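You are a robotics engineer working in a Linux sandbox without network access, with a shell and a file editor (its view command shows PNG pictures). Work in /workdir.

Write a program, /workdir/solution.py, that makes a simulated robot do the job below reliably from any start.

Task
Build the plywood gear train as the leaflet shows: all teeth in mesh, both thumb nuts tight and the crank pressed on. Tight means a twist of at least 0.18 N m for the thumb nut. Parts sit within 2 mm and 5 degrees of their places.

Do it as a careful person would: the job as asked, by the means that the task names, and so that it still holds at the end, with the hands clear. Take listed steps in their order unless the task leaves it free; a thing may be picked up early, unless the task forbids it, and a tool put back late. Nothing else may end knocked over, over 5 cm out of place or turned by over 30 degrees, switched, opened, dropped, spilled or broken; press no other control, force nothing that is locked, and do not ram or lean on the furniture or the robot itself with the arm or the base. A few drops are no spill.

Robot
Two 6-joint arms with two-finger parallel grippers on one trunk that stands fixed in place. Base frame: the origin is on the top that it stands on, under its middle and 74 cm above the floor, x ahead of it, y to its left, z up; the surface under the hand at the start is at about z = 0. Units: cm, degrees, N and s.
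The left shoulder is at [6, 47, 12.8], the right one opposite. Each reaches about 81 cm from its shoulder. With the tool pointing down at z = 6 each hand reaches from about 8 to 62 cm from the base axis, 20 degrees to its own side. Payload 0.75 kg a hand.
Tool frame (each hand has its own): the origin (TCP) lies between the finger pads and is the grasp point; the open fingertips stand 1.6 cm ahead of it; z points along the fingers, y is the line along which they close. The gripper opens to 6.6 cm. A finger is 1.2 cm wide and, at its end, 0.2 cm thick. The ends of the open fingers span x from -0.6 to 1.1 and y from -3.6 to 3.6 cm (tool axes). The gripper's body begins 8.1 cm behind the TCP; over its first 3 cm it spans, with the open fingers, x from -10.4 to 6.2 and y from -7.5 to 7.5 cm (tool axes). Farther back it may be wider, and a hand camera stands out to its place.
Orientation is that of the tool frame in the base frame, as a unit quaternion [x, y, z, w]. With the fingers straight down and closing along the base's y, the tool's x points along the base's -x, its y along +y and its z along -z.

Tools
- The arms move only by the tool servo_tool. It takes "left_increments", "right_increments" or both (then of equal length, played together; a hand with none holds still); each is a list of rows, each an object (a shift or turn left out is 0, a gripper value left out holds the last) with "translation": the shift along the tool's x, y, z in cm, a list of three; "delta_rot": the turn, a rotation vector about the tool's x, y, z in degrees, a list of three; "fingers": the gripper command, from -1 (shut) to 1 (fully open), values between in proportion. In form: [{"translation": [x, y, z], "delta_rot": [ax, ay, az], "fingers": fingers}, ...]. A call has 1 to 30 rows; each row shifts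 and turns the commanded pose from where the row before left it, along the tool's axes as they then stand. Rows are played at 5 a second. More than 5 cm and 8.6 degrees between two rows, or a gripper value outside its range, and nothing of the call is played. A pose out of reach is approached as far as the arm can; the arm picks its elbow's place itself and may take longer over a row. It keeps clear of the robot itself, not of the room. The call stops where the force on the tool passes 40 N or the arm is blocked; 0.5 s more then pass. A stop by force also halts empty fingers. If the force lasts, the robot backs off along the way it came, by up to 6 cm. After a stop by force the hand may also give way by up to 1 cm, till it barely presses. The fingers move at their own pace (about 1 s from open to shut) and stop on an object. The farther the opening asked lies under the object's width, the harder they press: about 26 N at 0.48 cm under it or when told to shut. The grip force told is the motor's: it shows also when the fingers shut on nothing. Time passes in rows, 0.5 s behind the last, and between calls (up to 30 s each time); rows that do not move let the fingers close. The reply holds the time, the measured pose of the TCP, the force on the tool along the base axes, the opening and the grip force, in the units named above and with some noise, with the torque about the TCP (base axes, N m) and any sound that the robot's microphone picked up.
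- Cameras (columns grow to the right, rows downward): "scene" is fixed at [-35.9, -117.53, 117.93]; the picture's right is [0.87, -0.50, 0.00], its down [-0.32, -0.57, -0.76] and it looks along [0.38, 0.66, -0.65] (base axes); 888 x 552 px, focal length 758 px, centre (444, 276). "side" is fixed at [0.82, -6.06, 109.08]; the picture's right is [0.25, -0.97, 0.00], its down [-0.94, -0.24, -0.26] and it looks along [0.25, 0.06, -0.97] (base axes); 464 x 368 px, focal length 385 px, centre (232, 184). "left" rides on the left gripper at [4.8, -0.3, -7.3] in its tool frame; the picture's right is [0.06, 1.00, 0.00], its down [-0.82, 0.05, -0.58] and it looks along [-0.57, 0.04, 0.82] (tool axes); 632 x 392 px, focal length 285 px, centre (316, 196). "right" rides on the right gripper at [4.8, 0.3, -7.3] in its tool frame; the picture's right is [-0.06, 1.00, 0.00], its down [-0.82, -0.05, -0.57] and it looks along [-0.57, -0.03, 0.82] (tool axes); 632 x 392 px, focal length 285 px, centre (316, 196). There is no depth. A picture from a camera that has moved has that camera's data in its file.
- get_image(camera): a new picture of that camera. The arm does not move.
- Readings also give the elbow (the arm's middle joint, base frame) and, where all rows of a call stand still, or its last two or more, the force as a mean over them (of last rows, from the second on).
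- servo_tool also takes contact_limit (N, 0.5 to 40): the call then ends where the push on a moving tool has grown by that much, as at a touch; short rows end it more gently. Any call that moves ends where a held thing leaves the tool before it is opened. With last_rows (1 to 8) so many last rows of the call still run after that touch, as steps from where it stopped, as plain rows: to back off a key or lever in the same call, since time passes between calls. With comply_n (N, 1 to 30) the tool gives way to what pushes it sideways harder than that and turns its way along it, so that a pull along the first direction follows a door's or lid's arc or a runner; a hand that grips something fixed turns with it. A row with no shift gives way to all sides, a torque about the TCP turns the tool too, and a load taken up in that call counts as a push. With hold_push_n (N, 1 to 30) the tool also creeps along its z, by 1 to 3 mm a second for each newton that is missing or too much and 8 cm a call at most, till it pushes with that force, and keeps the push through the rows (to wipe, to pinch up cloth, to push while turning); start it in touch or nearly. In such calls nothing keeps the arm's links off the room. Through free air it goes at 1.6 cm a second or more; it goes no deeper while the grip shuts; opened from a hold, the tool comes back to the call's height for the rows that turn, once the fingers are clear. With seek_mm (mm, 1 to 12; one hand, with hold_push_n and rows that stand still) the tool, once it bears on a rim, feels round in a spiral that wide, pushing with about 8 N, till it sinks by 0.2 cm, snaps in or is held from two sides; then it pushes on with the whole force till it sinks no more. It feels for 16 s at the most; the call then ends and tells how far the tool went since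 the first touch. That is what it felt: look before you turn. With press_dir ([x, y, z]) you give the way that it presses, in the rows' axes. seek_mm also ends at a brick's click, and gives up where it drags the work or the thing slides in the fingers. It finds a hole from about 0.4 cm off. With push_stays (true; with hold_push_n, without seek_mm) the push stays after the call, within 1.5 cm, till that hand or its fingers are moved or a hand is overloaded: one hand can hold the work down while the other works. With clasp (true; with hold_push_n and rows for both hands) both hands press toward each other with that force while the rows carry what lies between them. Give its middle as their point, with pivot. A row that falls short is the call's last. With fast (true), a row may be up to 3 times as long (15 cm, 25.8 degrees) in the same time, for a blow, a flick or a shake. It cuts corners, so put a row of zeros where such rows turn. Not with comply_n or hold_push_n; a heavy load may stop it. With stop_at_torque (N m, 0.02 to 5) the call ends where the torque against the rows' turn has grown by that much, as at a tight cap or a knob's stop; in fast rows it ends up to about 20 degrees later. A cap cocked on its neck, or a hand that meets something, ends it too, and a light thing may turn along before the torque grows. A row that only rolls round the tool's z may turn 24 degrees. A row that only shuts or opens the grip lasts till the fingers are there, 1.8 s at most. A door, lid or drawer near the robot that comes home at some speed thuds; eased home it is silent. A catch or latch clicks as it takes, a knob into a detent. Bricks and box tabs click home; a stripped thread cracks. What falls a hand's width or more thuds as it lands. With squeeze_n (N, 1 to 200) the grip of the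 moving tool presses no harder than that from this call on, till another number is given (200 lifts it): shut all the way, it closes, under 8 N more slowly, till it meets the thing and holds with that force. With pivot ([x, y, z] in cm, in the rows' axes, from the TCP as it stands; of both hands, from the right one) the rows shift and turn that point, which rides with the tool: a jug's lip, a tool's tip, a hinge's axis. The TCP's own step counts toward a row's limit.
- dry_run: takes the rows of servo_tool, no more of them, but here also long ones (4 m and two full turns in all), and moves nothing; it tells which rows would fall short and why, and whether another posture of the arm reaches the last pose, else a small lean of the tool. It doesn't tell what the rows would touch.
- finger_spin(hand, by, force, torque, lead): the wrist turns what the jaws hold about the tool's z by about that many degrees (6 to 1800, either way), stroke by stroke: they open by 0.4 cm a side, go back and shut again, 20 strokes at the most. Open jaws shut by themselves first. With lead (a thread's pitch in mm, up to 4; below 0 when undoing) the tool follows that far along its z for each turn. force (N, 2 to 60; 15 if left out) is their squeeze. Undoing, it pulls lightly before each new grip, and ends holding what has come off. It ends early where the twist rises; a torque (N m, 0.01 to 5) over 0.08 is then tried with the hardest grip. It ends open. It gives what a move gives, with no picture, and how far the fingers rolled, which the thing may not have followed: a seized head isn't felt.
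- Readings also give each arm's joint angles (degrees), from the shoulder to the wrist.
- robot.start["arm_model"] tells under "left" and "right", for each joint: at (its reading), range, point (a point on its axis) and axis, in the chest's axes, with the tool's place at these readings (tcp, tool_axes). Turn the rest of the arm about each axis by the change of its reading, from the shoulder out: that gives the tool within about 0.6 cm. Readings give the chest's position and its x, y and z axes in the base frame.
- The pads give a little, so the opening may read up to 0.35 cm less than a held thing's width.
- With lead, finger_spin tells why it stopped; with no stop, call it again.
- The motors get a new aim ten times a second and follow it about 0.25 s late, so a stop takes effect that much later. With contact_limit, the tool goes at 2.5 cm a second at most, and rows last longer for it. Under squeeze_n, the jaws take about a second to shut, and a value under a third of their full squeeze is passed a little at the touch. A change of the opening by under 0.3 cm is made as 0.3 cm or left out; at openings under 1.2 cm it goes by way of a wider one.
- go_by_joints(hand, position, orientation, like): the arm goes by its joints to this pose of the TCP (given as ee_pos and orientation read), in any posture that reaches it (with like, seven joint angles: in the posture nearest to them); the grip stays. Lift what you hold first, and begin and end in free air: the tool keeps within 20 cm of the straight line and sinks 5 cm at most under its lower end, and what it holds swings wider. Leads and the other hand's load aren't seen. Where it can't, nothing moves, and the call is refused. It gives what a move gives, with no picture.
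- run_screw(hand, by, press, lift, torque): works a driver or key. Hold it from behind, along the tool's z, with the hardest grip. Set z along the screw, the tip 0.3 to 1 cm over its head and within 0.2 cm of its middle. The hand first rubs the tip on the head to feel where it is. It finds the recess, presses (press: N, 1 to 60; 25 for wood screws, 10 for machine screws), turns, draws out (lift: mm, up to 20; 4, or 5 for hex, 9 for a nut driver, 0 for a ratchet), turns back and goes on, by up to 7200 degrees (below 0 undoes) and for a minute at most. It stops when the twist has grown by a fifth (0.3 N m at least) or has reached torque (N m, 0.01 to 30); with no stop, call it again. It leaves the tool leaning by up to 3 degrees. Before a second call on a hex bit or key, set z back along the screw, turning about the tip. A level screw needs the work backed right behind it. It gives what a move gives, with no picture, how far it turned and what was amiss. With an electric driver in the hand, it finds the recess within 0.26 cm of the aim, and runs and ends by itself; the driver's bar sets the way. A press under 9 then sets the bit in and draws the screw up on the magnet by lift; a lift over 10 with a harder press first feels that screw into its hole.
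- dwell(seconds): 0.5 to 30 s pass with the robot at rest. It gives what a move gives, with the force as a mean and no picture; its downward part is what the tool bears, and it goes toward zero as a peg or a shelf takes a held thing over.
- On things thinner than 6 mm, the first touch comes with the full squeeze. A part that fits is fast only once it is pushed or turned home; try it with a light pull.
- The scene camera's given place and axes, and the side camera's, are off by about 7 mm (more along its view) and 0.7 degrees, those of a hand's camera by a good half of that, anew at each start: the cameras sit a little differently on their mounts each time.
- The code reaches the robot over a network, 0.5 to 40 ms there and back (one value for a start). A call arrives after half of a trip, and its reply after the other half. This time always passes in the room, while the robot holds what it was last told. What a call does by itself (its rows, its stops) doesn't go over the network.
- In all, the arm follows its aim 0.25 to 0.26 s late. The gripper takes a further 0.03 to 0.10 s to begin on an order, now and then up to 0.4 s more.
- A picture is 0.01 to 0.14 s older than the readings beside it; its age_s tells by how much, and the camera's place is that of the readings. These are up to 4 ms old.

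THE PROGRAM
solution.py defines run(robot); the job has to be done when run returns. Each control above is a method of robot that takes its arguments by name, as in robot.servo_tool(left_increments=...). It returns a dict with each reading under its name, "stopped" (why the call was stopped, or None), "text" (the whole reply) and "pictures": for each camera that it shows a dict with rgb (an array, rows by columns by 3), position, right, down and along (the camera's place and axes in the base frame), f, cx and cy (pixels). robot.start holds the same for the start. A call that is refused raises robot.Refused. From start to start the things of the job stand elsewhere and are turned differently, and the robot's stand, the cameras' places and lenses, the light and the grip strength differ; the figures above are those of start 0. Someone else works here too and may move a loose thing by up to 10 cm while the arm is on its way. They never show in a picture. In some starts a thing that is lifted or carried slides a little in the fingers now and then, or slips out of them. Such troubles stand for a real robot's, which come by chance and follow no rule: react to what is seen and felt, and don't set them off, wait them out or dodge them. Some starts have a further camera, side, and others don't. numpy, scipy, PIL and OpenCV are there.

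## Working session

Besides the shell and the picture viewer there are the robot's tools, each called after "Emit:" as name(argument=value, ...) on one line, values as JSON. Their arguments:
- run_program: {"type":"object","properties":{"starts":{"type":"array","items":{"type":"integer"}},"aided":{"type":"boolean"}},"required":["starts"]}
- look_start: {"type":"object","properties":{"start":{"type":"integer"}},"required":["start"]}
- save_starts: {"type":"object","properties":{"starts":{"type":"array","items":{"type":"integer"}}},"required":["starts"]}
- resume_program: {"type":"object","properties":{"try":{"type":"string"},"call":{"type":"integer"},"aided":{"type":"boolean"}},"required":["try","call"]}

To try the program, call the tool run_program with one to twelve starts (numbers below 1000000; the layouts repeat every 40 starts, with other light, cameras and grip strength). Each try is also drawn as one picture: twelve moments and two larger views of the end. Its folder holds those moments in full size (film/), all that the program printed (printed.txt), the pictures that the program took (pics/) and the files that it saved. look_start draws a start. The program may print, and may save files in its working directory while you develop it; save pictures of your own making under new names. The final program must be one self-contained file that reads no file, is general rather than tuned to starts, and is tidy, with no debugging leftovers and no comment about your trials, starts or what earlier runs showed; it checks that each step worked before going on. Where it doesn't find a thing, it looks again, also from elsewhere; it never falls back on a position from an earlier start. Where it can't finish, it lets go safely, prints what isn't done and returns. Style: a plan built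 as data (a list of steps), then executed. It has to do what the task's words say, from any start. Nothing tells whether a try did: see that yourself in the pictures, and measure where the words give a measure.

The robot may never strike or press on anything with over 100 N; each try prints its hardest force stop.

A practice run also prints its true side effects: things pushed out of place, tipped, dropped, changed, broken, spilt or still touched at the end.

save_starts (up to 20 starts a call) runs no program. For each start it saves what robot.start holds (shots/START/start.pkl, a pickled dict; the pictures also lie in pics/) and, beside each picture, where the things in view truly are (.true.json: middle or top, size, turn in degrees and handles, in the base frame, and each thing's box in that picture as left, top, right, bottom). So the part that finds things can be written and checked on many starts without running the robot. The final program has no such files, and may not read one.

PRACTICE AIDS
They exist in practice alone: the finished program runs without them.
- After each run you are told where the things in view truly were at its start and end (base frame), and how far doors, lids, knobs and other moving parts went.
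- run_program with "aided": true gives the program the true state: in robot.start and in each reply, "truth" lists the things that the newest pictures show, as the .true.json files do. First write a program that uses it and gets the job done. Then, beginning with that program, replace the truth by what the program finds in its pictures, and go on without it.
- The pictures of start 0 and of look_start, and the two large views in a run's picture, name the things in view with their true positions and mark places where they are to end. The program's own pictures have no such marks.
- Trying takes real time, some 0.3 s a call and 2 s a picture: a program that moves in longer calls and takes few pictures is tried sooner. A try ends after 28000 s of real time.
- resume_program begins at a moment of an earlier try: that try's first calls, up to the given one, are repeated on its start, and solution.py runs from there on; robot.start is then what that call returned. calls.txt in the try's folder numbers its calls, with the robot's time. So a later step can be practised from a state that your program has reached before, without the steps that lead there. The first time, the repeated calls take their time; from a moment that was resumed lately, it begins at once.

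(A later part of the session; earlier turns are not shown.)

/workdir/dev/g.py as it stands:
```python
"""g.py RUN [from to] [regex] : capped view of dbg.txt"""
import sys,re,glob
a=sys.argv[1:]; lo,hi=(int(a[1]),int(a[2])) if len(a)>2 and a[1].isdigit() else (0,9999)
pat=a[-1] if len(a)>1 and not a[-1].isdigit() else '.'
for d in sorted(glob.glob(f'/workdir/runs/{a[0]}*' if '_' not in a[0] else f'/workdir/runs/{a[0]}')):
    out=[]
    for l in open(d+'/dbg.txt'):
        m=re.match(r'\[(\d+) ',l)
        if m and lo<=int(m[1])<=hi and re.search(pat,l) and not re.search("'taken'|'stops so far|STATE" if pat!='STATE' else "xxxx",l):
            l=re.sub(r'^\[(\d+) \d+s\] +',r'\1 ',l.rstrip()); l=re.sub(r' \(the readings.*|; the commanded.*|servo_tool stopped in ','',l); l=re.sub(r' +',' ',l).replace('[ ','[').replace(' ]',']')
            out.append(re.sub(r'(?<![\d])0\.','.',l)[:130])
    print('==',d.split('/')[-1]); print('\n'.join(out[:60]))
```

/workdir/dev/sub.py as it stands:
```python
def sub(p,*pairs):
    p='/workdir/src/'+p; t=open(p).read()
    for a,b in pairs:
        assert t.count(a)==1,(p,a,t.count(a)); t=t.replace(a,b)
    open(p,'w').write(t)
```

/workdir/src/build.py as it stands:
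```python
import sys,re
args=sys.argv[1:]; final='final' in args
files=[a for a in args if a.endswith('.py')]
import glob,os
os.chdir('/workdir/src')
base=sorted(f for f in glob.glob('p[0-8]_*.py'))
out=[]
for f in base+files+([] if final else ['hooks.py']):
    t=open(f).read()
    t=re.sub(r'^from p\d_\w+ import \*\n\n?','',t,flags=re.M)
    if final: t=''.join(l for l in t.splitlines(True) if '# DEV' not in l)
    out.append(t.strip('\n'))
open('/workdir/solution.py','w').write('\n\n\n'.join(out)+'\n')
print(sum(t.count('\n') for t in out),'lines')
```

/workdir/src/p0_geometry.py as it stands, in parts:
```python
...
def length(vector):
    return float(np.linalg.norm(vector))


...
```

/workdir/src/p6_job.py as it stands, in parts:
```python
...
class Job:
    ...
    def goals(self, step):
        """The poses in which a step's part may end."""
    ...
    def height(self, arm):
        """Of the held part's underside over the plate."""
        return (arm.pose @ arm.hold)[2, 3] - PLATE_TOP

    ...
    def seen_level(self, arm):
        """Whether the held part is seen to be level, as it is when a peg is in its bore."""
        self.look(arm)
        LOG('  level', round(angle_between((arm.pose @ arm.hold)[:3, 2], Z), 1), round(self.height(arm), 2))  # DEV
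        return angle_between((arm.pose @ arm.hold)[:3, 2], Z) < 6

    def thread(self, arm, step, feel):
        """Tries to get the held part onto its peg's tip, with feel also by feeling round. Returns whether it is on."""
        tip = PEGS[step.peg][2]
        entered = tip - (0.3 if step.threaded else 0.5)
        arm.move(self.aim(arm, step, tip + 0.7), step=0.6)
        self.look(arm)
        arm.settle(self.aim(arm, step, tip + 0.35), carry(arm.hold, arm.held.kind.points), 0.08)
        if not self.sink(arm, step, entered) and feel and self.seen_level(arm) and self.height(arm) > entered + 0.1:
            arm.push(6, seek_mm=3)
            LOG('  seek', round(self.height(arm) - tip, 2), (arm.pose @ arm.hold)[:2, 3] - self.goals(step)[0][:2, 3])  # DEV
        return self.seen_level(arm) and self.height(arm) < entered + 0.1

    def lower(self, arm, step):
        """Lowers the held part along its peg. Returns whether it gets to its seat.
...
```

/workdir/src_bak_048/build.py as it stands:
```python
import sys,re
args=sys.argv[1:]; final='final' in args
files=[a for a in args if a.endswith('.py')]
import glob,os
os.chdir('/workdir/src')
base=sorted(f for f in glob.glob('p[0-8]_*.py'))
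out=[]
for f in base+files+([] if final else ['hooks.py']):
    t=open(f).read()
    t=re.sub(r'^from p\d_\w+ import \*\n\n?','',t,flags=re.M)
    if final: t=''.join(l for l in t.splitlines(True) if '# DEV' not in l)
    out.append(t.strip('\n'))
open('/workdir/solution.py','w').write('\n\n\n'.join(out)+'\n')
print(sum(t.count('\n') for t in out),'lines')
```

```bash
cd /workdir; cat src/p4_bench.py
```

```text
from p3_arm import *

# ---------------------------------------------------------------- what lies where

NEEDED = {"pillar": 2, "thumb nut": 2}


class Bench:
    """What the cameras have shown of the plate, the leaflet and the parts."""

    def __init__(self):
        self.plate = self.leaflet = self.rest = None
        self.noted, self.loose, self.mounted = [], [], []
        self.stirred = set()  # kinds of which a loose part has been moved, and so may have fallen

    def obstacles(self, but=None):
        solids = FIXTURES + [item for part in self.loose + self.mounted if part is not but for item in part.solids]
        for body, pose in ((PLATE + PLATE_TABS, self.plate), (LEAFLET, self.leaflet), (BRIDGE_REST, self.rest)):
            solids += placed(body, pose) if pose is not None else []
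        return solids

    def find_plate(self, shots):
        """Finds the plate from each arm's shots, and with it how each hand is misread."""
        sights, guesses = [], [list(plate_guesses(list(map(arm.view_of, shots[arm])))) for arm in shots]
        for arm, tried in zip(shots, (guesses, guesses[::-1])):
            for shot, guess in product(shots[arm], sum(tried, [])):
                if sights and sights[-1][1] is shot.reading:
                    continue
                tip = frame(shot.reading[:3, 3])
                model = inv(tip) @ guess
                fit = Fit(arm.view_of(shot), [(PLATE, model, False)], tip, [2, 2, 0.7, 4, 4, 4], (40, 24, 12, 6, 3))
                DEBUG("plate0", fit.view, fit, None)  # DEV
                if fit.support > 0.7 and fit.count > 380:
                    sights.append((arm, shot.reading, fit.pose @ model, fit.covariance))
        if {sight[0] for sight in sights} != set(shots):
            return
        first = sights[0][2]
        plate = frame((*first[:2, 3], PLATE_TOP), turn(Z, heading(first[:3, 0])))
        # What the turned wrists do not explain is an error in the plate's place.
        rows, errors, weights = [np.diag([0.15] * 3 + [20] * 6)], [np.zeros(9)], np.r_[[3] * 3, [120] * 3]
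        for arm, reading, seen, _ in sights:
            row = np.zeros((6, 9))
            row[:2, :2], row[:, 2] = np.eye(2), np.r_[cross(Z, reading[:3, 3] - plate[:3, 3]), Z]
            column = 3 + 3 * list(shots).index(arm)
            row[3:, column:column + 3] = Posture(arm.shoulder, reading).wrist_axes
            rows.append(row * weights[:, None])
            errors.append(difference(plate @ inv(seen) @ reading, reading) * weights)
        x, y, yaw = np.linalg.lstsq(np.vstack(rows), np.concatenate(errors), rcond=None)[0][:3]
        self.plate = nudged(plate, np.array([-x, -y, 0, 0, 0, -yaw]))
        for arm, reading, seen, covariance in sights:
            arm.misreading.learn(reading, self.plate @ inv(seen) @ reading, covariance)

    def find_leaflet(self, views):
        patch = find_patch(views, "paper", 0, 3, 42, but=placed(PLATE[:1], self.plate))
        if patch is not None:
            self.leaflet = patch @ frame((-1.5, 0, 0))

    def locate(self, arm, shot):
        """The view of a shot, set right by the plate and what is mounted on it if enough of them shows."""
        view, tool = arm.view_of(shot), arm.true_pose(shot.reading)
        tip, held = frame(tool[:3, 3]), placed(arm.held.kind.body, tool @ arm.hold) if arm.held else []
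        model = [(PLATE, inv(tip) @ self.plate, False)]
        model += [(part.kind.body, inv(tip) @ part.pose, 0 < part.kind.period < 360) for part in self.mounted]
        fit = Fit(view, model, tip, [0.4, 0.4, 0.4, 1, 1, 1], (14, 7, 3), held)
        DEBUG("locate", view, fit, None)  # DEV
        if fit.support < 0.5 or fit.count < 50:
            return view
        LOG('  locate', fit.count, round(fit.support, 2), difference(tip, fit.pose) * [1, 1, 1, 57, 57, 57], np.degrees(fit.spins[abs(fit.spins) > 0.002]))  # DEV
        for part, spin in zip(self.mounted, fit.spins[1:]):
            if length(part.pose[:3, 3] - view.eye) < 24:
                part.pose = spun(part.pose, np.degrees(spin))
        correction = tip @ inv(fit.pose)
        arm.misreading.learn(shot.reading, correction @ tool, fit.covariance)
        return view.seen_from(correction @ view.pose)

    def ground(self, view, pixel, height):
        """Where a mark so high above the plate or the table lies."""
        point = view.on_level(pixel, PLATE_TOP + height)
        if PLATE[0].room(carry(inv(self.plate), [point]) * (1, 1, 0) - Z * 0.5)[0] < 0:
            return point
        return view.on_level(pixel, height)

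    def guesses(self, view, kind, pixel, area):
        """The poses worth trying for a part whose first mark is a patch in the picture."""
        colours, marks = zip(*kind.marks)
        steps = np.arange(-7, 8) * 0.08 * np.sqrt(kind.patch) / 2
        shifts = np.array([(x, y, 0) for x in steps for y in steps])
        for rest in kind.rests + kind.spills * (kind in self.stirred):
            point = self.ground(view, pixel, carry(rest, marks[0])[2])
            local = carry(inv(view.pose), point)
            size = area * local[2] ** 3 / length(local) / view.f ** 2 / kind.patch
            if not (0.3 < size < 2.0 and -4 < point[0] < 68 and abs(point[1]) < 64 and length(local) < 60):
                continue
            if hidden(point[None], view.eye, self.backdrop(), 0.1).any():
                continue
            spins = np.arange(0, (kind.period or 1) if stance(rest) else 360, 4.5 if stance(rest) or marks[1:] else 20)
            poses = [frame(axes=turn(Z, spin)) @ rest for spin in spins]
            poses = [shifted(pose, point - carry(pose, marks[0])) for pose in poses]
            points = np.array([carry(pose, marks) for pose in poses])[:, None] + shifts[:, None]
            scores = np.mean([view.vote(points[:, :, k], colour) for k, colour in enumerate(colours)], axis=0)
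            scores -= 0.05 * np.linalg.norm(shifts, axis=1)
            best = scores.max(1)
            for k in np.argsort(-best) if len(spins) < 20 else np.argsort(-best)[:9:3]:
                if best[k] > 0.12:
                    yield shifted(poses[k], shifts[scores[k].argmax()])

    def backdrop(self):
        """Solids whose colours could be taken for a loose part's."""
        solids = FIXTURES + placed(PLATE[1:], self.plate) + [item for part in self.mounted for item in part.solids]
        return solids + (placed(LEAFLET, shifted(self.leaflet, X)) if self.leaflet is not None else [])

    def propped(self, kind, fits, best):
        """The best of some fits, or a clearly better one in which a part that may have fallen lies askew."""
        if kind not in self.stirred or best.support > 0.8:
            return best
        starts = [fit.pose for fit in sorted(fits, key=lambda fit: -fit.merit)[:4]]
        tips = [np.zeros(6), *(np.r_[0.6 * Z, 0.2 * axis] for axis in (X, Y, -X, -Y))]
        fits = [fit_body(best.view, kind.body, nudged(pose, tip), [1, 1, 1, 10, 10, 8], (12, 8, 5, 3), best.blockers)
                for pose, tip in product(starts, tips)]
        fits = [fit for fit in fits if abs(Part(kind, fit.pose).floor - Part(kind, best.pose).floor) < 0.6]
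        return max([best] + fits, key=lambda fit: fit.merit * (1.3 if fit is best else 1))

    def sightings(self, view, kinds):
        """What looks like loose parts of these kinds in a view. Where two kinds suit, both are trusted less."""
        found, blockers = [], placed(PLATE, self.plate) + [item for part in self.mounted for item in part.solids]
        for kind in kinds:
            for pixel, area in view.blobs(kind.marks[0][0]):
                fits = []
                for guess in self.guesses(view, kind, pixel, area):
                    reach = int(np.clip(0.9 * view.f / length(guess[:3, 3] - view.eye), 5, 16))
                    fits.append(fit_body(view, kind.body, guess, [0.8, 0.8, 0.25, 1, 1, 8], (reach, 4), blockers))
                if fits:
                    best = self.propped(kind, fits, max(fits, key=lambda fit: fit.merit))
                    fit = fit_body(view, kind.body, best.pose, [0.5, 0.5, 0.15, 0.7, 0.7, 5], (4, 3), blockers)
                    DEBUG('sight', view, fit, kind)  # DEV
                    if convincing(fit):
                        found.append(Part(kind, fit.pose, fit.support - length(fit.pose[:3, 3] - view.eye) / 100))
        rivals = [max((other.trust for other in found if other.kind is not part.kind and overlap(part, other)),
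                      default=-1) for part in found]
        return [replace(part, trust=part.trust - 1.5 * max(0, rival + 0.2 - part.trust))
                for part, rival in zip(found, rivals)]

    def tumbles(self, part):
        """The other ways in which a part might lie at its place."""
        mark = part.kind.marks[0][1]
        middle = carry(part.pose, mark) * (1, 1, 0) + Z * PLATE_TOP * (part.floor > 1.5)
        for rest, spin in product(part.kind.rests + part.kind.spills, range(0, 360, 24)):
            pose = frame(axes=turn(Z, spin)) @ rest
            yield shifted(pose, middle - carry(pose, mark) * (1, 1, 0))

    def refit(self, view, part):
        """Looks for a loose part close to where it is thought to lie. Returns whether it is there."""
        kind, blockers = part.kind, self.obstacles(but=part)[len(FIXTURES):]
        blockers = [(solid, pose) for solid, pose in blockers if length(pose[:3, 3] - part.pose[:3, 3]) < 15]
        poses = [spun(part.pose, spin) for spin in wrap(np.arange(0, kind.period % 360 or 1, 6), kind.period or 360)]
        fits = [fit_body(view, kind.body, pose, [0.8, 0.8, 0.3, 1, 1, 5], (20, 10, 4), blockers) for pose in poses]
        best = max(fits, key=lambda fit: fit.merit)
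        if kind in self.stirred and kind.spills:
            fits += [fit_body(view, kind.body, pose, [0.8, 0.8, 0.3, 2, 2, 10], (20, 10, 4), blockers)
                     for pose in self.tumbles(part)]
        best = self.propped(kind, fits, max(fits, key=lambda fit: fit.merit * (1.15 if fit is best else 1)))
        fit = fit_body(view, kind.body, best.pose, [0.4, 0.4, 0.3, 1, 1, 4], (5, 3), blockers)
        DEBUG("refit", view, fit, kind)  # DEV
        LOG('  refit', stance(fit.pose), fit.count, round(fit.support, 2), difference(fit.pose, part.pose) * [1, 1, 1, 57, 57, 57], fit.pose[:3, 3])  # DEV
        if not convincing(fit) or abs(Part(kind, fit.pose).floor - part.floor) > 0.8:
            return False
        swapped = kind.reversible and fit.pose[:3, 2] @ part.pose[:3, 2] < -0.5
        part.pose = fit.pose @ kind.end_for_end if swapped else fit.pose
        return True

    def inspect(self, view, kind, seat):
        """The pose of a part that sits at or above its seat, or None if the view does not show it there."""
        others = [part for part in self.mounted if part.kind is not kind or apart(part.pose, seat)[0] > 3]
        blockers = placed(PLATE, self.plate) + [item for part in others for item in part.solids]
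        spins = wrap(np.arange(0, kind.period % 360 or 1, 9), kind.period or 360)
        fits = [fit_body(view, kind.body, shifted(spun(seat, spin), rise * Z), [0.08, 0.08, 0.4, 1, 1, 6], (10, 5, 3),
                         blockers) for rise in (0, 0.6, 1.2) for spin in spins]
        fit = max(fits, key=lambda fit: fit.support)
        DEBUG("inspect", view, fit, kind)  # DEV
        LOG('  inspect', fit.count, round(fit.support, 2), difference(fit.pose, seat) * [1, 1, 1, 57, 57, 57])  # DEV
        return fit.pose if fit.support > 0.55 and fit.count > 25 else None

    def wanted(self):
        """How many parts of each kind are yet to be mounted."""
        counts = {kind: NEEDED.get(name, 1) - sum(part.kind is kind for part in self.mounted)
                  for name, kind in KINDS.items()}
        return {kind: count for kind, count in counts.items() if count > 0}

    def missing(self):
        """The kinds of which fewer parts have been seen well than are wanted."""
        seen = [part.kind for part in self.loose if part.trust > 0.2]
        return [kind for kind, count in self.wanted().items() if seen.count(kind) < count]

    def register(self, view):
        """Takes note of the loose parts in a view."""
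        self.noted += self.sightings(view, self.wanted())
        self.sort_out()

    def sort_out(self):
        """Takes the best seen of all that was noted to be the loose parts, as far as they have room."""
        wanted, self.loose = self.wanted(), []
        for part in sorted(self.noted, key=lambda part: -part.trust - 0.04 * part.kind.radius):
            if wanted.get(part.kind) and not any(overlap(part, other) for other in self.loose):
                wanted[part.kind] -= 1
                self.loose.append(part)
                if part.kind.name == "bridge" and (self.rest is None or abs(part.floor - 1.4) < 0.3):
                    self.rest = part.pose

    def lay(self, part):
        """Takes note of a part that a hand has let go."""
        self.noted.append(replace(part, trust=1.0))
        self.sort_out()

    def forget(self, part):
        """Strikes out all sightings of a part at its place."""
        self.stirred.add(part.kind)
        self.noted = [other for other in self.noted if not (other.kind is part.kind and overlap(part, other))]
        self.loose = [other for other in self.loose if other in self.noted]


def plate_guesses(views):
    """The two likeliest poses of the plate, going by its colour."""
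    tried = []
    for _ in range(2):
        patch = find_patch(views, "plate", PLATE_TOP, 15.4, 27, but=tried)
        if patch is not None:
            guess = patch @ frame((2.5, -0.5, 0))
            tried = placed(PLATE[:1], guess)
            yield guess


def convincing(fit):
    return fit.count > 22 and fit.support > (0.6 if fit.count < 100 else 0.5)


def overlap(part, other):
    """Whether two parts would lie in each other."""
    for a, b in ((part, other), (other, part)):
        middle = carry(b.pose, [b.kind.marks[0][1]])
        for solid, pose in a.solids:
            level = middle * (1, 1, 0) + Z * carry(pose, Z * np.mean(solid.span))[2]
            if solid.room(carry(inv(pose), level))[0] < 0.7:
                return True
    return False
```

```bash
cd /workdir/dev; python - <<'E'
from sub import sub
sub('p6_job.py',
("""        return self.seen_level(arm) and self.height(arm) < entered + 0.1

""","""        aside = length((arm.pose @ arm.hold - self.goals(step)[0])[:2, 3])
        return self.seen_level(arm) and self.height(arm) < entered + 0.1 and aside < 0.9

"""))
E
cd ..; for r in 030 031 037 043 044 048; do python dev/g.py $r ' seek' | grep -v '==' | grep . ; done | cut -c1-60 | head -40; python src/build.py; cp -r src src_bak_050
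```

```text
196 seek -6.34 [.15 -.08]
51 seek -5.41 [1.58 .26]
1997 lines
```

Emit:
run_program(starts=[226,227,228,229,230,231,232,233,234,235,236,237])

```text
start 226: the program ran to its end; ended at 716 s after 490 calls; force stops 0; side effects: none; picture: runs/050_start226/film.png
truly, at the start (base frame, cm): short spacer middle [22.9, 38.5, 0.6], turned -144.0 degrees; tall spacer middle [20.4, 33.4, 1.1], turned 62.0 degrees; black pillar middle [15.7, -19.3, 2.1], turned -92.0 degrees; black pillar middle [16.9, -28.6, 2.1], turned 101.0 degrees; blue gear middle [30.7, 32.8, 2.2], turned 23.0 degrees; yellow gear middle [47.9, 19.9, 0.9], turned 92.0 degrees; green gear middle [59.4, 32.2, 0.9], turned -126.0 degrees; red gear middle [26.4, -26.0, 0.9], turned 125.0 degrees; gear bridge middle [50.3, -2.2, 1.7], turned -97.0 degrees; thumb nut middle [54.6, -17.9, 0.7], turned -7.0 degrees; thumb nut middle [26.8, -36.9, 0.7], turned -105.0 degrees; orange crank middle [37.9, -24.8, 1.0], turned 125.0 degrees; bridge rest middle [50.3, -2.2, 0.7], turned -97.0 degrees; leaflet middle [68.7, 2.2, 13.3], turned -92.0 degrees
truly, at the end (base frame, cm): black pillar middle [35.0, 11.2, 3.9], turned -93.0 degrees; black pillar middle [35.0, -11.2, 3.9], turned 136.0 degrees; blue gear middle [29.1, 2.1, 4.0], turned 1.0 degrees; yellow gear middle [35.0, 5.5, 2.7], turned 95.0 degrees; green gear middle [35.0, -0.5, 3.8], turned -155.0 degrees; red gear middle [35.0, -6.1, 4.9], turned 156.0 degrees; gear bridge middle [35.0, 0.0, 6.2], turned -90.0 degrees; thumb nut middle [35.0, 11.2, 7.2], turned 66.0 degrees; thumb nut middle [35.0, -11.2, 7.2], turned 13.0 degrees; orange crank middle [29.1, 0.9, 6.3], turned -91.0 degrees
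1 troubles

start 227: the program ran to its end; ended at 781 s after 532 calls; force stops 0; side effects: none; picture: runs/050_start227/film.png
truly, at the start (base frame, cm): short spacer middle [40.1, 27.4, 0.6], turned -41.0 degrees; tall spacer middle [23.8, 52.5, 1.1], turned -86.0 degrees; black pillar middle [24.4, -17.1, 2.1], turned -151.0 degrees; black pillar middle [38.0, -14.6, 2.1], turned -148.0 degrees; blue gear middle [49.6, 20.0, 2.2], turned -111.0 degrees; yellow gear middle [5.0, 13.4, 0.9], turned -137.0 degrees; green gear middle [23.9, 31.3, 0.9], turned 34.0 degrees; red gear middle [14.3, -6.6, 0.9], turned -104.0 degrees; gear bridge middle [46.4, 1.3, 1.7], turned -86.0 degrees; thumb nut middle [33.7, -26.7, 0.7], turned 111.0 degrees; thumb nut middle [39.5, -21.8, 0.7], turned -83.0 degrees; orange crank middle [50.2, -16.7, 1.0], turned 160.0 degrees; bridge rest middle [46.4, 1.3, 0.7], turned -86.0 degrees; leaflet middle [70.3, 13.4, 13.3], turned -93.0 degrees
truly, at the end (base frame, cm): short spacer middle [35.0, 4.5, 2.4], turned -41.0 degrees; tall spacer middle [35.0, -1.1, 2.9], turned -75.0 degrees; black pillar middle [35.0, -6.2, 3.9], turned -109.0 degrees; black pillar middle [35.0, 16.2, 3.9], turned -150.0 degrees; blue gear middle [29.1, 7.1, 4.0], turned -109.0 degrees; yellow gear middle [35.0, 10.5, 2.7], turned -132.0 degrees; green gear middle [35.0, 4.5, 3.8], turned 30.0 degrees; red gear middle [35.0, -1.1, 4.9], turned -107.0 degrees; gear bridge middle [35.0, 5.0, 6.2], turned -90.0 degrees; thumb nut middle [35.0, -6.2, 7.2], turned 135.0 degrees; thumb nut middle [35.0, 16.2, 7.2], turned -66.0 degrees; orange crank middle [29.1, 5.9, 6.3], turned -90.0 degrees
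0 troubles

start 228: the program ran to its end; ended at 697 s after 455 calls; force stops 0; side effects: none; picture: runs/050_start228/film.png
truly, at the start (base frame, cm): short spacer middle [17.2, 0.9, 0.6], turned 114.0 degrees; tall spacer middle [18.3, 33.8, 1.1], turned 125.0 degrees; black pillar middle [39.2, -36.6, 2.1], turned 127.0 degrees; black pillar middle [39.7, -21.2, 2.1], turned 96.0 degrees; blue gear middle [20.7, 15.5, 2.2], turned 163.0 degrees; yellow gear middle [46.1, 14.9, 0.9], turned 122.0 degrees; green gear middle [45.0, 29.0, 0.9], turned -53.0 degrees; red gear middle [30.9, -23.8, 0.9], turned 30.0 degrees; gear bridge middle [48.3, -7.6, 1.7], turned -70.0 degrees; thumb nut middle [17.4, -6.4, 0.7], turned 56.0 degrees; thumb nut middle [40.7, -25.9, 0.7], turned -131.0 degrees; orange crank middle [14.6, -16.3, 1.0], turned 31.0 degrees; bridge rest middle [48.3, -7.6, 0.7], turned -70.0 degrees; leaflet middle [67.8, 1.5, 13.3], turned -96.0 degrees
truly, at the end (base frame, cm): short spacer middle [35.0, -5.5, 2.4], turned 126.0 degrees; tall spacer middle [35.0, -11.1, 2.9], turned 149.0 degrees; black pillar middle [35.0, -16.2, 3.9], turned 175.0 degrees; black pillar middle [35.1, 6.2, 3.9], turned 108.0 degrees; blue gear middle [29.1, -2.9, 4.0], turned 154.0 degrees; yellow gear middle [35.0, 0.5, 2.7], turned 96.0 degrees; green gear middle [35.0, -5.5, 3.8], turned -84.0 degrees; red gear middle [35.0, -11.1, 4.9], turned 17.0 degrees; gear bridge middle [35.0, -5.0, 6.2], turned -90.0 degrees; thumb nut middle [35.0, 6.2, 7.2], turned 77.0 degrees; thumb nut middle [35.0, -16.2, 7.2], turned -108.0 degrees; orange crank middle [29.1, -4.1, 6.3], turned -89.0 degrees
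0 troubles

start 229: the program ran to its end; ended at 693 s after 464 calls; force stops 0; side effects: none; picture: runs/050_start229/film.png
truly, at the start (base frame, cm): short spacer middle [25.5, 24.3, 0.6], turned 114.0 degrees; tall spacer middle [24.9, 34.2, 1.1], turned 169.0 degrees; black pillar middle [23.9, -36.5, 2.1], turned -147.0 degrees; black pillar middle [16.3, -24.2, 2.1], turned -154.0 degrees; blue gear middle [6.7, 16.6, 2.2], turned -150.0 degrees; yellow gear middle [38.4, 21.2, 0.9], turned 0.0 degrees; green gear middle [50.8, 34.1, 0.9], turned -13.0 degrees; red gear middle [13.2, -8.6, 0.9], turned -3.0 degrees; gear bridge middle [40.6, -1.8, 1.7], turned -90.0 degrees; thumb nut middle [24.4, -27.4, 0.7], turned -135.0 degrees; thumb nut middle [4.8, -16.4, 0.7], turned -5.0 degrees; orange crank middle [24.9, -15.7, 1.0], turned -50.0 degrees; bridge rest middle [40.6, -1.8, 0.7], turned -90.0 degrees; leaflet middle [57.4, 3.2, 13.3], turned -99.0 degrees
truly, at the end (base frame, cm): short spacer middle [30.0, 4.5, 2.4], turned 107.0 degrees; black pillar middle [30.0, -6.2, 3.9], turned -86.0 degrees; black pillar middle [30.0, 16.1, 3.9], turned -153.0 degrees; blue gear middle [24.1, 7.1, 4.0], turned -153.0 degrees; yellow gear middle [30.0, 10.5, 2.7], turned -49.0 degrees; green gear middle [30.0, 4.5, 3.8], turned -47.0 degrees; red gear middle [30.0, -1.1, 4.9], turned -4.0 degrees; gear bridge middle [30.0, 5.0, 6.2], turned -90.0 degrees; thumb nut middle [30.0, -6.2, 7.2], turned -93.0 degrees; thumb nut middle [30.0, 16.2, 7.2], turned -19.0 degrees; orange crank middle [24.1, 5.9, 6.3], turned -90.0 degrees
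0 troubles

start 230: the program ran to its end; ended at 733 s after 480 calls; force stops 0; side effects: none; picture: runs/050_start230/film.png
truly, at the start (base frame, cm): short spacer middle [24.9, 21.9, 0.6], turned -152.0 degrees; tall spacer middle [25.3, 15.9, 1.1], turned -56.0 degrees; black pillar middle [32.1, -27.9, 2.1], turned 138.0 degrees; black pillar middle [32.1, -48.4, 2.1], turned -151.0 degrees; blue gear middle [13.6, 34.5, 2.2], turned 93.0 degrees; yellow gear middle [15.3, 6.7, 0.9], turned -96.0 degrees; green gear middle [46.5, 15.5, 0.9], turned -46.0 degrees; red gear middle [11.7, -10.3, 0.9], turned 112.0 degrees; gear bridge middle [50.4, -5.9, 1.7], turned -88.0 degrees; thumb nut middle [21.3, -8.0, 0.7], turned -165.0 degrees; thumb nut middle [28.9, -34.0, 0.7], turned -14.0 degrees; orange crank middle [15.0, -34.3, 1.0], turned 45.0 degrees; bridge rest middle [50.4, -5.9, 0.7], turned -88.0 degrees; leaflet middle [67.8, -7.9, 13.3], turned -90.0 degrees
truly, at the end (base frame, cm): short spacer middle [35.0, -5.5, 2.4], turned -155.0 degrees; tall spacer middle [35.0, -11.1, 2.9], turned -57.0 degrees; black pillar middle [35.0, 6.2, 3.9], turned 150.0 degrees; black pillar middle [35.0, -16.2, 3.9], turned -68.0 degrees; blue gear middle [29.1, -2.9, 4.0], turned -180.0 degrees; yellow gear middle [35.0, 0.5, 2.7], turned -120.0 degrees; green gear middle [35.0, -5.5, 3.8], turned -48.0 degrees; red gear middle [35.0, -11.1, 4.9], turned 117.0 degrees; gear bridge middle [35.0, -4.9, 6.2], turned -90.0 degrees; thumb nut middle [35.0, 6.2, 7.2], turned -117.0 degrees; thumb nut middle [35.0, -16.2, 7.2], turned 6.0 degrees; orange crank middle [29.1, -4.0, 6.3], turned -90.0 degrees
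1 troubles

start 231: the program ran to its end; ended at 892 s after 596 calls; force stops 0; side effects: none; picture: runs/050_start231/film.png
truly, at the start (base frame, cm): short spacer middle [26.4, 38.0, 0.6], turned 64.0 degrees; tall spacer middle [28.9, 13.0, 1.1], turned 67.0 degrees; black pillar middle [38.8, -27.5, 2.1], turned 139.0 degrees; black pillar middle [32.6, -49.9, 2.1], turned 149.0 degrees; blue gear middle [47.5, 11.7, 2.2], turned -167.0 degrees; yellow gear middle [33.4, 25.6, 0.9], turned 120.0 degrees; green gear middle [7.6, 25.1, 0.9], turned -164.0 degrees; red gear middle [16.8, -32.5, 0.9], turned -49.0 degrees; gear bridge middle [44.6, -8.8, 1.7], turned -89.0 degrees; thumb nut middle [32.6, -33.2, 0.7], turned -90.0 degrees; thumb nut middle [25.6, -42.7, 0.7], turned 127.0 degrees; orange crank middle [43.0, -36.9, 1.0], turned -158.0 degrees; bridge rest middle [44.6, -8.8, 0.7], turned -89.0 degrees; leaflet middle [63.2, -9.5, 13.3], turned -88.0 degrees
truly, at the end (base frame, cm): tall spacer middle [35.0, -11.1, 2.9], turned 56.0 degrees; black pillar middle [35.0, 6.2, 3.9], turned 167.0 degrees; black pillar middle [35.0, -16.2, 3.9], turned -138.0 degrees; blue gear middle [29.1, -2.9, 4.0], turned 179.0 degrees; yellow gear middle [35.0, 0.5, 2.7], turned 96.0 degrees; green gear middle [35.0, -5.5, 3.8], turned 169.0 degrees; red gear middle [35.0, -11.1, 4.9], turned -43.0 degrees; gear bridge middle [35.0, -5.0, 6.2], turned -90.0 degrees; thumb nut middle [35.0, 6.2, 7.2], turned -78.0 degrees; thumb nut middle [35.0, -16.2, 7.2], turned 160.0 degrees; orange crank middle [29.1, -4.0, 6.3], turned -91.0 degrees
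3 troubles

start 232: the program ran to its end; ended at 714 s after 449 calls; force stops 0; side effects: none; picture: runs/050_start232/film.png
truly, at the start (base frame, cm): short spacer middle [45.1, 9.5, 0.6], turned -136.0 degrees; tall spacer middle [11.1, 33.3, 1.1], turned -130.0 degrees; black pillar middle [31.8, -20.0, 2.1], turned -50.0 degrees; black pillar middle [10.8, -0.7, 2.1], turned -97.0 degrees; blue gear middle [10.4, 16.4, 2.2], turned -149.0 degrees; yellow gear middle [30.2, 43.8, 0.9], turned -90.0 degrees; green gear middle [31.5, 28.8, 0.9], turned -69.0 degrees; red gear middle [33.3, -43.0, 0.9], turned -15.0 degrees; gear bridge middle [39.2, -7.2, 1.7], turned -86.0 degrees; thumb nut middle [25.3, -23.1, 0.7], turned -46.0 degrees; thumb nut middle [14.9, -32.2, 0.7], turned 37.0 degrees; orange crank middle [35.0, -28.4, 1.0], turned 71.0 degrees; bridge rest middle [39.2, -7.2, 0.7], turned -86.0 degrees; leaflet middle [60.3, -2.6, 13.3], turned -88.0 degrees
truly, at the end (base frame, cm): short spacer middle [30.0, -0.5, 2.4], turned -121.0 degrees; tall spacer middle [30.0, -6.1, 2.9], turned -57.0 degrees; black pillar middle [30.0, -11.2, 3.9], turned 10.0 degrees; black pillar middle [30.0, 11.2, 3.9], turned -98.0 degrees; blue gear middle [24.1, 2.1, 4.0], turned -154.0 degrees; yellow gear middle [30.0, 5.5, 2.7], turned -120.0 degrees; green gear middle [30.0, -0.5, 3.8], turned -66.0 degrees; red gear middle [30.0, -6.1, 4.9], turned 8.0 degrees; gear bridge middle [30.0, -0.1, 6.2], turned -90.0 degrees; thumb nut middle [30.0, 11.2, 7.2], turned -84.0 degrees; thumb nut middle [30.0, -11.2, 7.2], turned 101.0 degrees; orange crank middle [24.1, 1.0, 6.3], turned -90.0 degrees
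1 troubles

start 233: the program ran to its end; ended at 898 s after 596 calls; force stops 0; side effects: none; picture: runs/050_start233/film.png
truly, at the start (base frame, cm): short spacer middle [38.7, 6.6, 0.6], turned 160.0 degrees; tall spacer middle [16.3, 20.3, 1.1], turned 18.0 degrees; black pillar middle [16.6, -3.7, 2.1], turned -114.0 degrees; black pillar middle [18.7, -54.9, 2.1], turned -121.0 degrees; blue gear middle [19.6, 7.8, 2.2], turned -7.0 degrees; yellow gear middle [19.5, -16.1, 0.9], turned 55.0 degrees; green gear middle [26.9, 27.2, 0.9], turned 30.0 degrees; red gear middle [33.7, -40.1, 0.9], turned 117.0 degrees; gear bridge middle [47.1, -10.1, 1.7], turned -92.0 degrees; thumb nut middle [15.3, -34.0, 0.7], turned 71.0 degrees; thumb nut middle [19.3, -28.7, 0.7], turned 95.0 degrees; orange crank middle [46.5, -37.7, 1.0], turned 83.0 degrees; bridge rest middle [47.1, -10.1, 0.7], turned -92.0 degrees; leaflet middle [67.1, -21.2, 13.3], turned -83.0 degrees
truly, at the end (base frame, cm): tall spacer middle [35.0, -16.1, 2.9], turned -15.0 degrees; black pillar middle [35.0, 1.2, 3.9], turned -113.0 degrees; black pillar middle [35.0, -21.3, 3.9], turned 155.0 degrees; blue gear middle [29.1, -7.9, 4.0], turned -54.0 degrees; yellow gear middle [35.0, -4.5, 2.7], turned 60.0 degrees; green gear middle [35.0, -10.5, 3.8], turned -12.0 degrees; red gear middle [35.0, -16.1, 4.9], turned 116.0 degrees; gear bridge middle [35.0, -10.1, 6.2], turned -90.0 degrees; thumb nut middle [35.0, -21.2, 7.2], turned 127.0 degrees; thumb nut middle [35.0, 1.2, 7.2], turned 110.0 degrees; orange crank middle [29.1, -9.1, 6.3], turned -90.0 degrees
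3 troubles

start 234: the program ran to its end; ended at 747 s after 514 calls; force stops 0; side effects: none; picture: runs/050_start234/film.png
truly, at the start (base frame, cm): short spacer middle [12.9, 18.4, 0.6], turned -155.0 degrees; tall spacer middle [17.5, 33.9, 1.1], turned -5.0 degrees; black pillar middle [17.3, -16.9, 2.1], turned -71.0 degrees; black pillar middle [47.3, -5.9, 2.1], turned -107.0 degrees; blue gear middle [10.5, 27.4, 2.2], turned 110.0 degrees; yellow gear middle [30.4, 24.7, 0.9], turned -86.0 degrees; green gear middle [43.5, 27.8, 0.9], turned 126.0 degrees; red gear middle [19.4, -35.6, 0.9], turned -105.0 degrees; gear bridge middle [40.1, -11.8, 1.7], turned -95.0 degrees; thumb nut middle [25.8, -19.7, 0.7], turned -143.0 degrees; thumb nut middle [2.2, -31.5, 0.7], turned -34.0 degrees; orange crank middle [46.5, -20.9, 1.0], turned -166.0 degrees; bridge rest middle [40.1, -11.8, 0.7], turned -95.0 degrees; leaflet middle [62.9, -1.8, 13.3], turned -96.0 degrees
truly, at the end (base frame, cm): short spacer middle [30.0, -0.5, 2.4], turned -156.0 degrees; tall spacer middle [30.0, -6.1, 2.9], turned 124.0 degrees; black pillar middle [30.0, -11.2, 3.9], turned -47.0 degrees; black pillar middle [30.0, 11.2, 3.9], turned -72.0 degrees; blue gear middle [24.1, 2.1, 4.0], turned 101.0 degrees; yellow gear middle [30.0, 5.5, 2.7], turned -119.0 degrees; green gear middle [30.0, -0.5, 3.8], turned 112.0 degrees; red gear middle [30.0, -6.1, 4.9], turned -112.0 degrees; gear bridge middle [30.0, 0.0, 6.2], turned -90.0 degrees; thumb nut middle [30.0, 11.2, 7.2], turned -148.0 degrees; thumb nut middle [30.0, -11.2, 7.2], turned -52.0 degrees; orange crank middle [24.1, 0.9, 6.3], turned -90.0 degrees; bridge rest middle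 [40.1, -11.8, 0.7], turned -95.0 degrees
3 troubles

start 235: the program ran to its end; ended at 731 s after 479 calls; force stops 0; side effects: none; picture: runs/050_start235/film.png
truly, at the start (base frame, cm): short spacer middle [31.9, 14.5, 0.6], turned 132.0 degrees; tall spacer middle [19.3, 11.4, 1.1], turned -50.0 degrees; black pillar middle [35.0, -30.3, 2.1], turned -145.0 degrees; black pillar middle [30.3, -23.5, 2.1], turned -110.0 degrees; blue gear middle [54.3, 35.7, 2.2], turned 24.0 degrees; yellow gear middle [20.4, 29.0, 0.9], turned 89.0 degrees; green gear middle [43.0, 20.2, 0.9], turned -46.0 degrees; red gear middle [44.5, -40.0, 0.9], turned -106.0 degrees; gear bridge middle [44.3, -9.4, 1.7], turned -91.0 degrees; thumb nut middle [24.4, -28.7, 0.7], turned 119.0 degrees; thumb nut middle [18.9, -50.7, 0.7], turned -97.0 degrees; orange crank middle [24.2, -37.8, 1.0], turned -5.0 degrees; bridge rest middle [44.3, -9.4, 0.7], turned -91.0 degrees; leaflet middle [64.6, -7.5, 13.3], turned -90.0 degrees
truly, at the end (base frame, cm): short spacer middle [35.0, -5.5, 2.4], turned 134.0 degrees; tall spacer middle [35.0, -11.1, 2.9], turned -38.0 degrees; black pillar middle [35.0, -16.3, 3.9], turned -99.0 degrees; black pillar middle [35.0, 6.2, 3.9], turned -98.0 degrees; blue gear middle [29.1, -2.9, 4.0], turned 8.0 degrees; yellow gear middle [35.0, 0.5, 2.7], turned 72.0 degrees; green gear middle [35.0, -5.5, 3.8], turned -55.0 degrees; red gear middle [35.0, -11.1, 4.9], turned -58.0 degrees; gear bridge middle [35.0, -5.0, 6.2], turned -90.0 degrees; thumb nut middle [35.0, 6.2, 7.2], turned 95.0 degrees; thumb nut middle [35.0, -16.2, 7.2], turned -45.0 degrees; orange crank middle [29.1, -4.0, 6.3], turned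 -90.0 degrees
0 troubles

start 236: the program ran to its end; ended at 675 s after 451 calls; force stops 0; side effects: none; picture: runs/050_start236/film.png
truly, at the start (base frame, cm): short spacer middle [23.5, 15.5, 0.6], turned -39.0 degrees; tall spacer middle [12.8, 26.5, 1.1], turned -124.0 degrees; black pillar middle [30.5, -34.6, 2.1], turned -115.0 degrees; black pillar middle [28.8, -41.6, 2.1], turned 68.0 degrees; blue gear middle [5.1, 26.4, 2.2], turned -15.0 degrees; yellow gear middle [37.2, 17.7, 0.9], turned 2.0 degrees; green gear middle [36.1, 39.8, 0.9], turned 132.0 degrees; red gear middle [42.9, -28.3, 0.9], turned -35.0 degrees; gear bridge middle [43.0, -8.0, 1.7], turned -101.0 degrees; thumb nut middle [10.8, -4.7, 0.7], turned 173.0 degrees; thumb nut middle [21.0, -23.9, 0.7], turned -90.0 degrees; orange crank middle [13.4, -14.8, 1.0], turned 29.0 degrees; bridge rest middle [43.0, -8.0, 0.7], turned -101.0 degrees; leaflet middle [65.4, -6.1, 13.3], turned -87.0 degrees
truly, at the end (base frame, cm): short spacer middle [30.0, -5.5, 2.4], turned -50.0 degrees; tall spacer middle [30.0, -11.1, 2.9], turned -122.0 degrees; black pillar middle [30.0, 6.2, 3.9], turned -90.0 degrees; black pillar middle [30.0, -16.2, 3.9], turned 130.0 degrees; blue gear middle [24.1, -2.9, 4.0], turned -18.0 degrees; yellow gear middle [30.0, 0.5, 2.7], turned -35.0 degrees; green gear middle [30.0, -5.5, 3.8], turned 90.0 degrees; red gear middle [30.0, -11.1, 4.9], turned -1.0 degrees; gear bridge middle [30.0, -5.0, 6.2], turned -90.0 degrees; thumb nut middle [30.0, 6.2, 7.2], turned -179.0 degrees; thumb nut middle [30.0, -16.2, 7.2], turned -27.0 degrees; orange crank middle [24.1, -4.0, 6.3], turned -90.0 degrees
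0 troubles

start 237: the program ran to its end; ended at 695 s after 478 calls; force stops 0; side effects: none; picture: runs/050_start237/film.png
truly, at the start (base frame, cm): short spacer middle [22.5, 12.3, 0.6], turned 23.0 degrees; tall spacer middle [16.2, 3.1, 1.1], turned 46.0 degrees; black pillar middle [19.8, -21.3, 2.1], turned 73.0 degrees; black pillar middle [13.3, -24.5, 2.1], turned 59.0 degrees; blue gear middle [32.5, 31.4, 2.2], turned -177.0 degrees; yellow gear middle [8.3, 27.1, 0.9], turned 100.0 degrees; green gear middle [49.0, 21.6, 0.9], turned -102.0 degrees; red gear middle [50.5, -35.0, 0.9], turned -130.0 degrees; gear bridge middle [45.0, 0.1, 1.7], turned -97.0 degrees; thumb nut middle [43.3, -23.7, 0.7], turned -47.0 degrees; thumb nut middle [33.2, -43.5, 0.7], turned -139.0 degrees; orange crank middle [50.1, -22.1, 1.0], turned 173.0 degrees; bridge rest middle [45.0, 0.1, 0.7], turned -97.0 degrees; leaflet middle [67.5, -6.4, 13.3], turned -91.0 degrees
truly, at the end (base frame, cm): short spacer middle [35.0, -5.5, 2.4], turned 23.0 degrees; tall spacer middle [35.0, -11.1, 2.9], turned 47.0 degrees; black pillar middle [35.0, 6.2, 3.9], turned 75.0 degrees; black pillar middle [35.0, -16.2, 3.9], turned 70.0 degrees; blue gear middle [29.1, -2.9, 4.0], turned 180.0 degrees; yellow gear middle [35.0, 0.5, 2.7], turned 96.0 degrees; green gear middle [35.0, -5.5, 3.8], turned -120.0 degrees; red gear middle [35.0, -11.1, 4.9], turned -83.0 degrees; gear bridge middle [35.0, -4.9, 6.2], turned -90.0 degrees; thumb nut middle [35.0, 6.2, 7.2], turned -31.0 degrees; thumb nut middle [35.0, -16.2, 7.2], turned -112.0 degrees; orange crank middle [29.1, -4.0, 6.3], turned -91.0 degrees
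0 troubles
```

```bash
cd /workdir; python dev/g.py 050 'TROUBLE|REACH|REFUSED|RETRY|left the tool|twisted|HEARD' | cut -c1-110 | sed 's/\(twisted [.0-9]*\) .*/\1/'
```

```text
== 050_start226
88 TROUBLE the blue gear is no longer where it was
332 twisted .22
425 twisted .25
482 HEARD {'heard': 'snap'}
== 050_start227
65 RETRY mount the tall spacer on the right axle
259 RETRY mount the bridge on the studs
271 RETRY mount the bridge on the studs
378 twisted .34
462 twisted .38
524 HEARD {'heard': 'snap'}
== 050_start228
315 twisted .24
402 twisted .29
447 HEARD {'heard': 'snap'}
== 050_start229
331 twisted .24
409 twisted .29
456 HEARD {'heard': 'snap'}
== 050_start230
26 TROUBLE the short spacer is no longer where it was
334 twisted .28
411 twisted .27
472 HEARD {'heard': 'snap'}
== 050_start231
38 RETRY mount the short spacer on the middle axle
49 RETRY mount the short spacer on the middle axle
60 RETRY mount the short spacer on the middle axle
72 RETRY mount the short spacer on the middle axle
86 RETRY mount the short spacer on the middle axle
101 RETRY mount the short spacer on the middle axle
113 TROUBLE the short spacer is not in the hand as it should be
149 TROUBLE the tall spacer is no longer where it was
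216 RETRY mount the yellow gear on the left axle
257 TROUBLE the green gear is no longer where it was
466 twisted .37
545 twisted .34
588 HEARD {'heard': 'snap'}
== 050_start232
310 twisted .32
385 twisted .28
392 TROUBLE the crank is no longer where it was
441 HEARD {'heard': 'snap'}
== 050_start233
114 TROUBLE the tall spacer is no longer where it was
166 TROUBLE the blue gear is no longer where it was
210 TROUBLE the green gear is no longer where it was
284 RETRY mount the pillar on the left stud
444 twisted .34
540 twisted .34
588 HEARD {'heard': 'snap'}
== 050_start234
48 TROUBLE the tall spacer is no longer where it was
244 RETRY mount the bridge on the studs
281 STOPPED row 3 (left hand): the held thing left the tool
281 TROUBLE the left arm was stopped: stopped in row 3 (left hand): the held thing left the tool
358 twisted .33
361 TROUBLE no way was found to bring the thumb nut
459 twisted .33
506 HEARD {'heard': 'snap'}
== 050_start235
326 twisted .26
411 twisted .33
471 HEARD {'heard': 'snap'}
== 050_start236
139 RETRY mount the green gear on the middle axle
321 twisted .33
399 twisted .31
443 HEARD {'heard': 'snap'}
== 050_start237
85 RETRY mount the yellow gear on the left axle
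336 twisted .29
414 twisted .31
470 HEARD {'heard': 'snap'}
```

```bash
cd /workdir; python dev/g.py 050_start231 22 75 '.' | cut -c1-110;  python dev/g.py 050_start231 76 150 'level|seek|TROUB|RETRY|transfer|inspect|sink|hold' | cut -c1-110
```

```text
== 050_start231
22 locate 588 .9 [.14 -.09 -.14 -.06 .12 -.08] []
22 locate 629 .92 [-.08 -.02 -.05 -.05 -.13 .09] []
22 locate 673 .93 [-.04 . -.02 . -.01 .02] []
22 locate 531 .94 [.12 -.01 .11 .08 .29 -.06] []
22 locate 642 .89 [.03 -.01 -.05 .03 .01 .] []
22 locate 675 .94 [-.02 -. .03 -. . -.02] []
22 locate 683 .94 [-. .01 . -.06 -.01 -.05] []
22 locate 539 .93 [.01 -.02 . .05 .03 .05] []
22 locate 225 .94 [-.1 .14 .05 .08 -.11 .07] []
22 survey [35.13 -5.37] [('bridge', [44.7, -8.7, 1.4], .4), ('crank', [44.9, -37.8, .9], .55), ('green gear', 
22 transfer short spacer 1 [26.4 38.1 -.2] left 20 2.0 5.1 True
24 refit 1 94 .96 [.2 -.3 .28 .08 .43 .02] [26.6 37.77 .05]
26 refit 1 94 .96 [-.24 -.28 .02 -.17 1.42 .15] [26.36 37.49 .07]
26 settle .211 [.18 .13 -.07 -.33 .19 -.94]
27 settle .091 [.06 .07 .02 .14 .05 -.81]
28 closed 1.84 2.0
31 hold 60 .83 [-.06 -. .03 -.11 2.56 .41]
33 hold 58 .79 [-. . . .03 .03 -.12]
33 settle .321 [.15 -.23 .5 -.2 .02 -.]
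34 settle .251 [.11 -.18 .35 -.35 -.01 -.01]
35 settle .034 [.02 -. .05 -.44 .05 -.04]
36 sink .42 [.02 .04] [-1.5 2. 3.]
37 sink .43 [.16 -.24] [-2.8 4.5 8.5]
38 hold 59 .82 [.01 -. -.02 .02 .15 -.06]
38 level .9 5.04
38 RETRY mount the short spacer on the middle axle
41 hold 59 .81 [. -.01 . .13 .33 -.51]
43 hold 61 .84 [-. -. . .04 -.1 -.15]
43 settle .225 [.17 .04 .47 .14 .36 .]
44 settle .069 [.03 .04 -.12 .31 -.01 -.24]
45 sink .25 [.01 -.03] [2.2 -2.9 6.7]
46 sink .24 [-.02 -.22] [2.8 -2.3 11.5]
47 hold 62 .85 [-. . -. -.04 -.04 .16]
47 level .7 4.84
48 seek -.29 [-.32 -.08]
49 hold 61 .84 [.02 -. -.04 .26 1.26 -1.05]
49 level .8 4.84
49 RETRY mount the short spacer on the middle axle
52 hold 60 .82 [.01 -. -.01 .01 .03 -.02]
54 hold 60 .82 [-. -. .01 .04 -.19 -.18]
54 settle .179 [-.07 .14 .26 .02 .21 .]
55 settle .083 [.05 . .2 -.35 -.1 .14]
56 sink .43 [-.08 -.04] [2.8 -3.4 5.6]
57 sink .47 [-.03 -.2] [-.7 1.5 8.8]
58 hold 58 .79 [-. . -. -.02 -.02 .09]
58 level .6 5.07
59 seek -.09 [-.09 -.27]
60 hold 60 .83 [.01 -. -.03 .14 1.67 -.56]
60 level .4 5.03
60 RETRY mount the short spacer on the middle axle
63 hold 60 .85 [. . -.01 -.02 -.05 .1]
65 hold 60 .85 [. -. -.01 .06 .08 -.24]
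65 settle .23 [-.16 .14 .06 .56 .28 -.]
66 settle .124 [.02 -.08 .23 -.36 -.28 -.12]
67 settle .053 [-.02 .05 .02 -.12 .11 -.1]
68 sink .44 [.06 -.07] [-2.6 3.3 4.5]
69 sink .44 [.18 -.32] [1. -3.3 9.9]
70 hold 58 .82 [-. . -. -.02 -.03 .1]
70 level 1.1 5.04
71 STOPPED row 10 (left hand): it sank and bears again, or is held from two sides
== 050_start231
77 hold 59 .83 [-.01 . .01 -.05 -.18 .2]
82 sink .42 [.13 -.2] [1.1 -4.2 6.3]
83 sink .42 [.11 -.3] [1.7 -4.8 10.5]
84 hold 60 .85 [.01 -. -.02 .07 .35 -.32]
84 level 1.3 5.04
85 seek -5.19 [2.29 .13]
86 hold 50 .69 [.01 .01 -.01 -.06 .98 .32]
86 level .4 -.08
86 RETRY mount the short spacer on the middle axle
89 hold 61 .85 [-. -. . -.03 -.21 .12]
91 hold 59 .82 [-. -. . -.01 -.04 .04]
97 sink .45 [-.02 -.2] [4.7 -5.1 6.2]
98 sink .46 [-.02 -.2] [1.7 -4. 9.2]
99 hold 58 .82 [. -. -.01 .05 .22 -.25]
99 level .5 5.07
100 seek -.03 [-.27 .01]
101 hold 58 .81 [.01 . -.01 -.04 .7 .19]
101 level 1.0 5.08
101 RETRY mount the short spacer on the middle axle
104 hold 59 .82 [. . . -.01 .19 .08]
106 hold 58 .81 [-.01 . . -.03 -.28 .16]
109 sink .42 [.08 -.18] [1.5 -1. 6.3]
110 sink .42 [.1 -.32] [2.4 -4.4 11.6]
111 hold 53 .74 [.01 . -.01 -.01 .2 .03]
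111 level 1.1 5.03
112 seek -5.06 [2.58 -.02]
113 hold 33 .46 [.01 -. -.02 -.04 -.29 .21]
113 TROUBLE the short spacer is not in the hand as it should be
117 hold 61 .85 [. -. . .02 -.06 -.09]
122 transfer short spacer 1 [21.2 3.3 -.2] right 0 2.0 2.1 True
133 hold 55 .81 [.02 -.01 .03 -.14 -.44 -.02]
135 hold 55 .81 [-. -. -. -.03 -.05 -.]
139 sink .35 [.05 .01] [.3 .8 3.9]
140 sink -.21 [-. .05] [-.1 2.6 3.2]
141 hold 56 .82 [. . .01 -.02 .69 -.]
141 level .8 4.37
143 sink -.19 [.01 .02] [-.4 .5 4.4]
146 inspect 50 .83 [.04 .02 -.07 .18 -.09 .]
146 transfer tall spacer 1 [29. 13.3 -.2] left 0 2.0 .6 False
149 TROUBLE the tall spacer is no longer where it was
```

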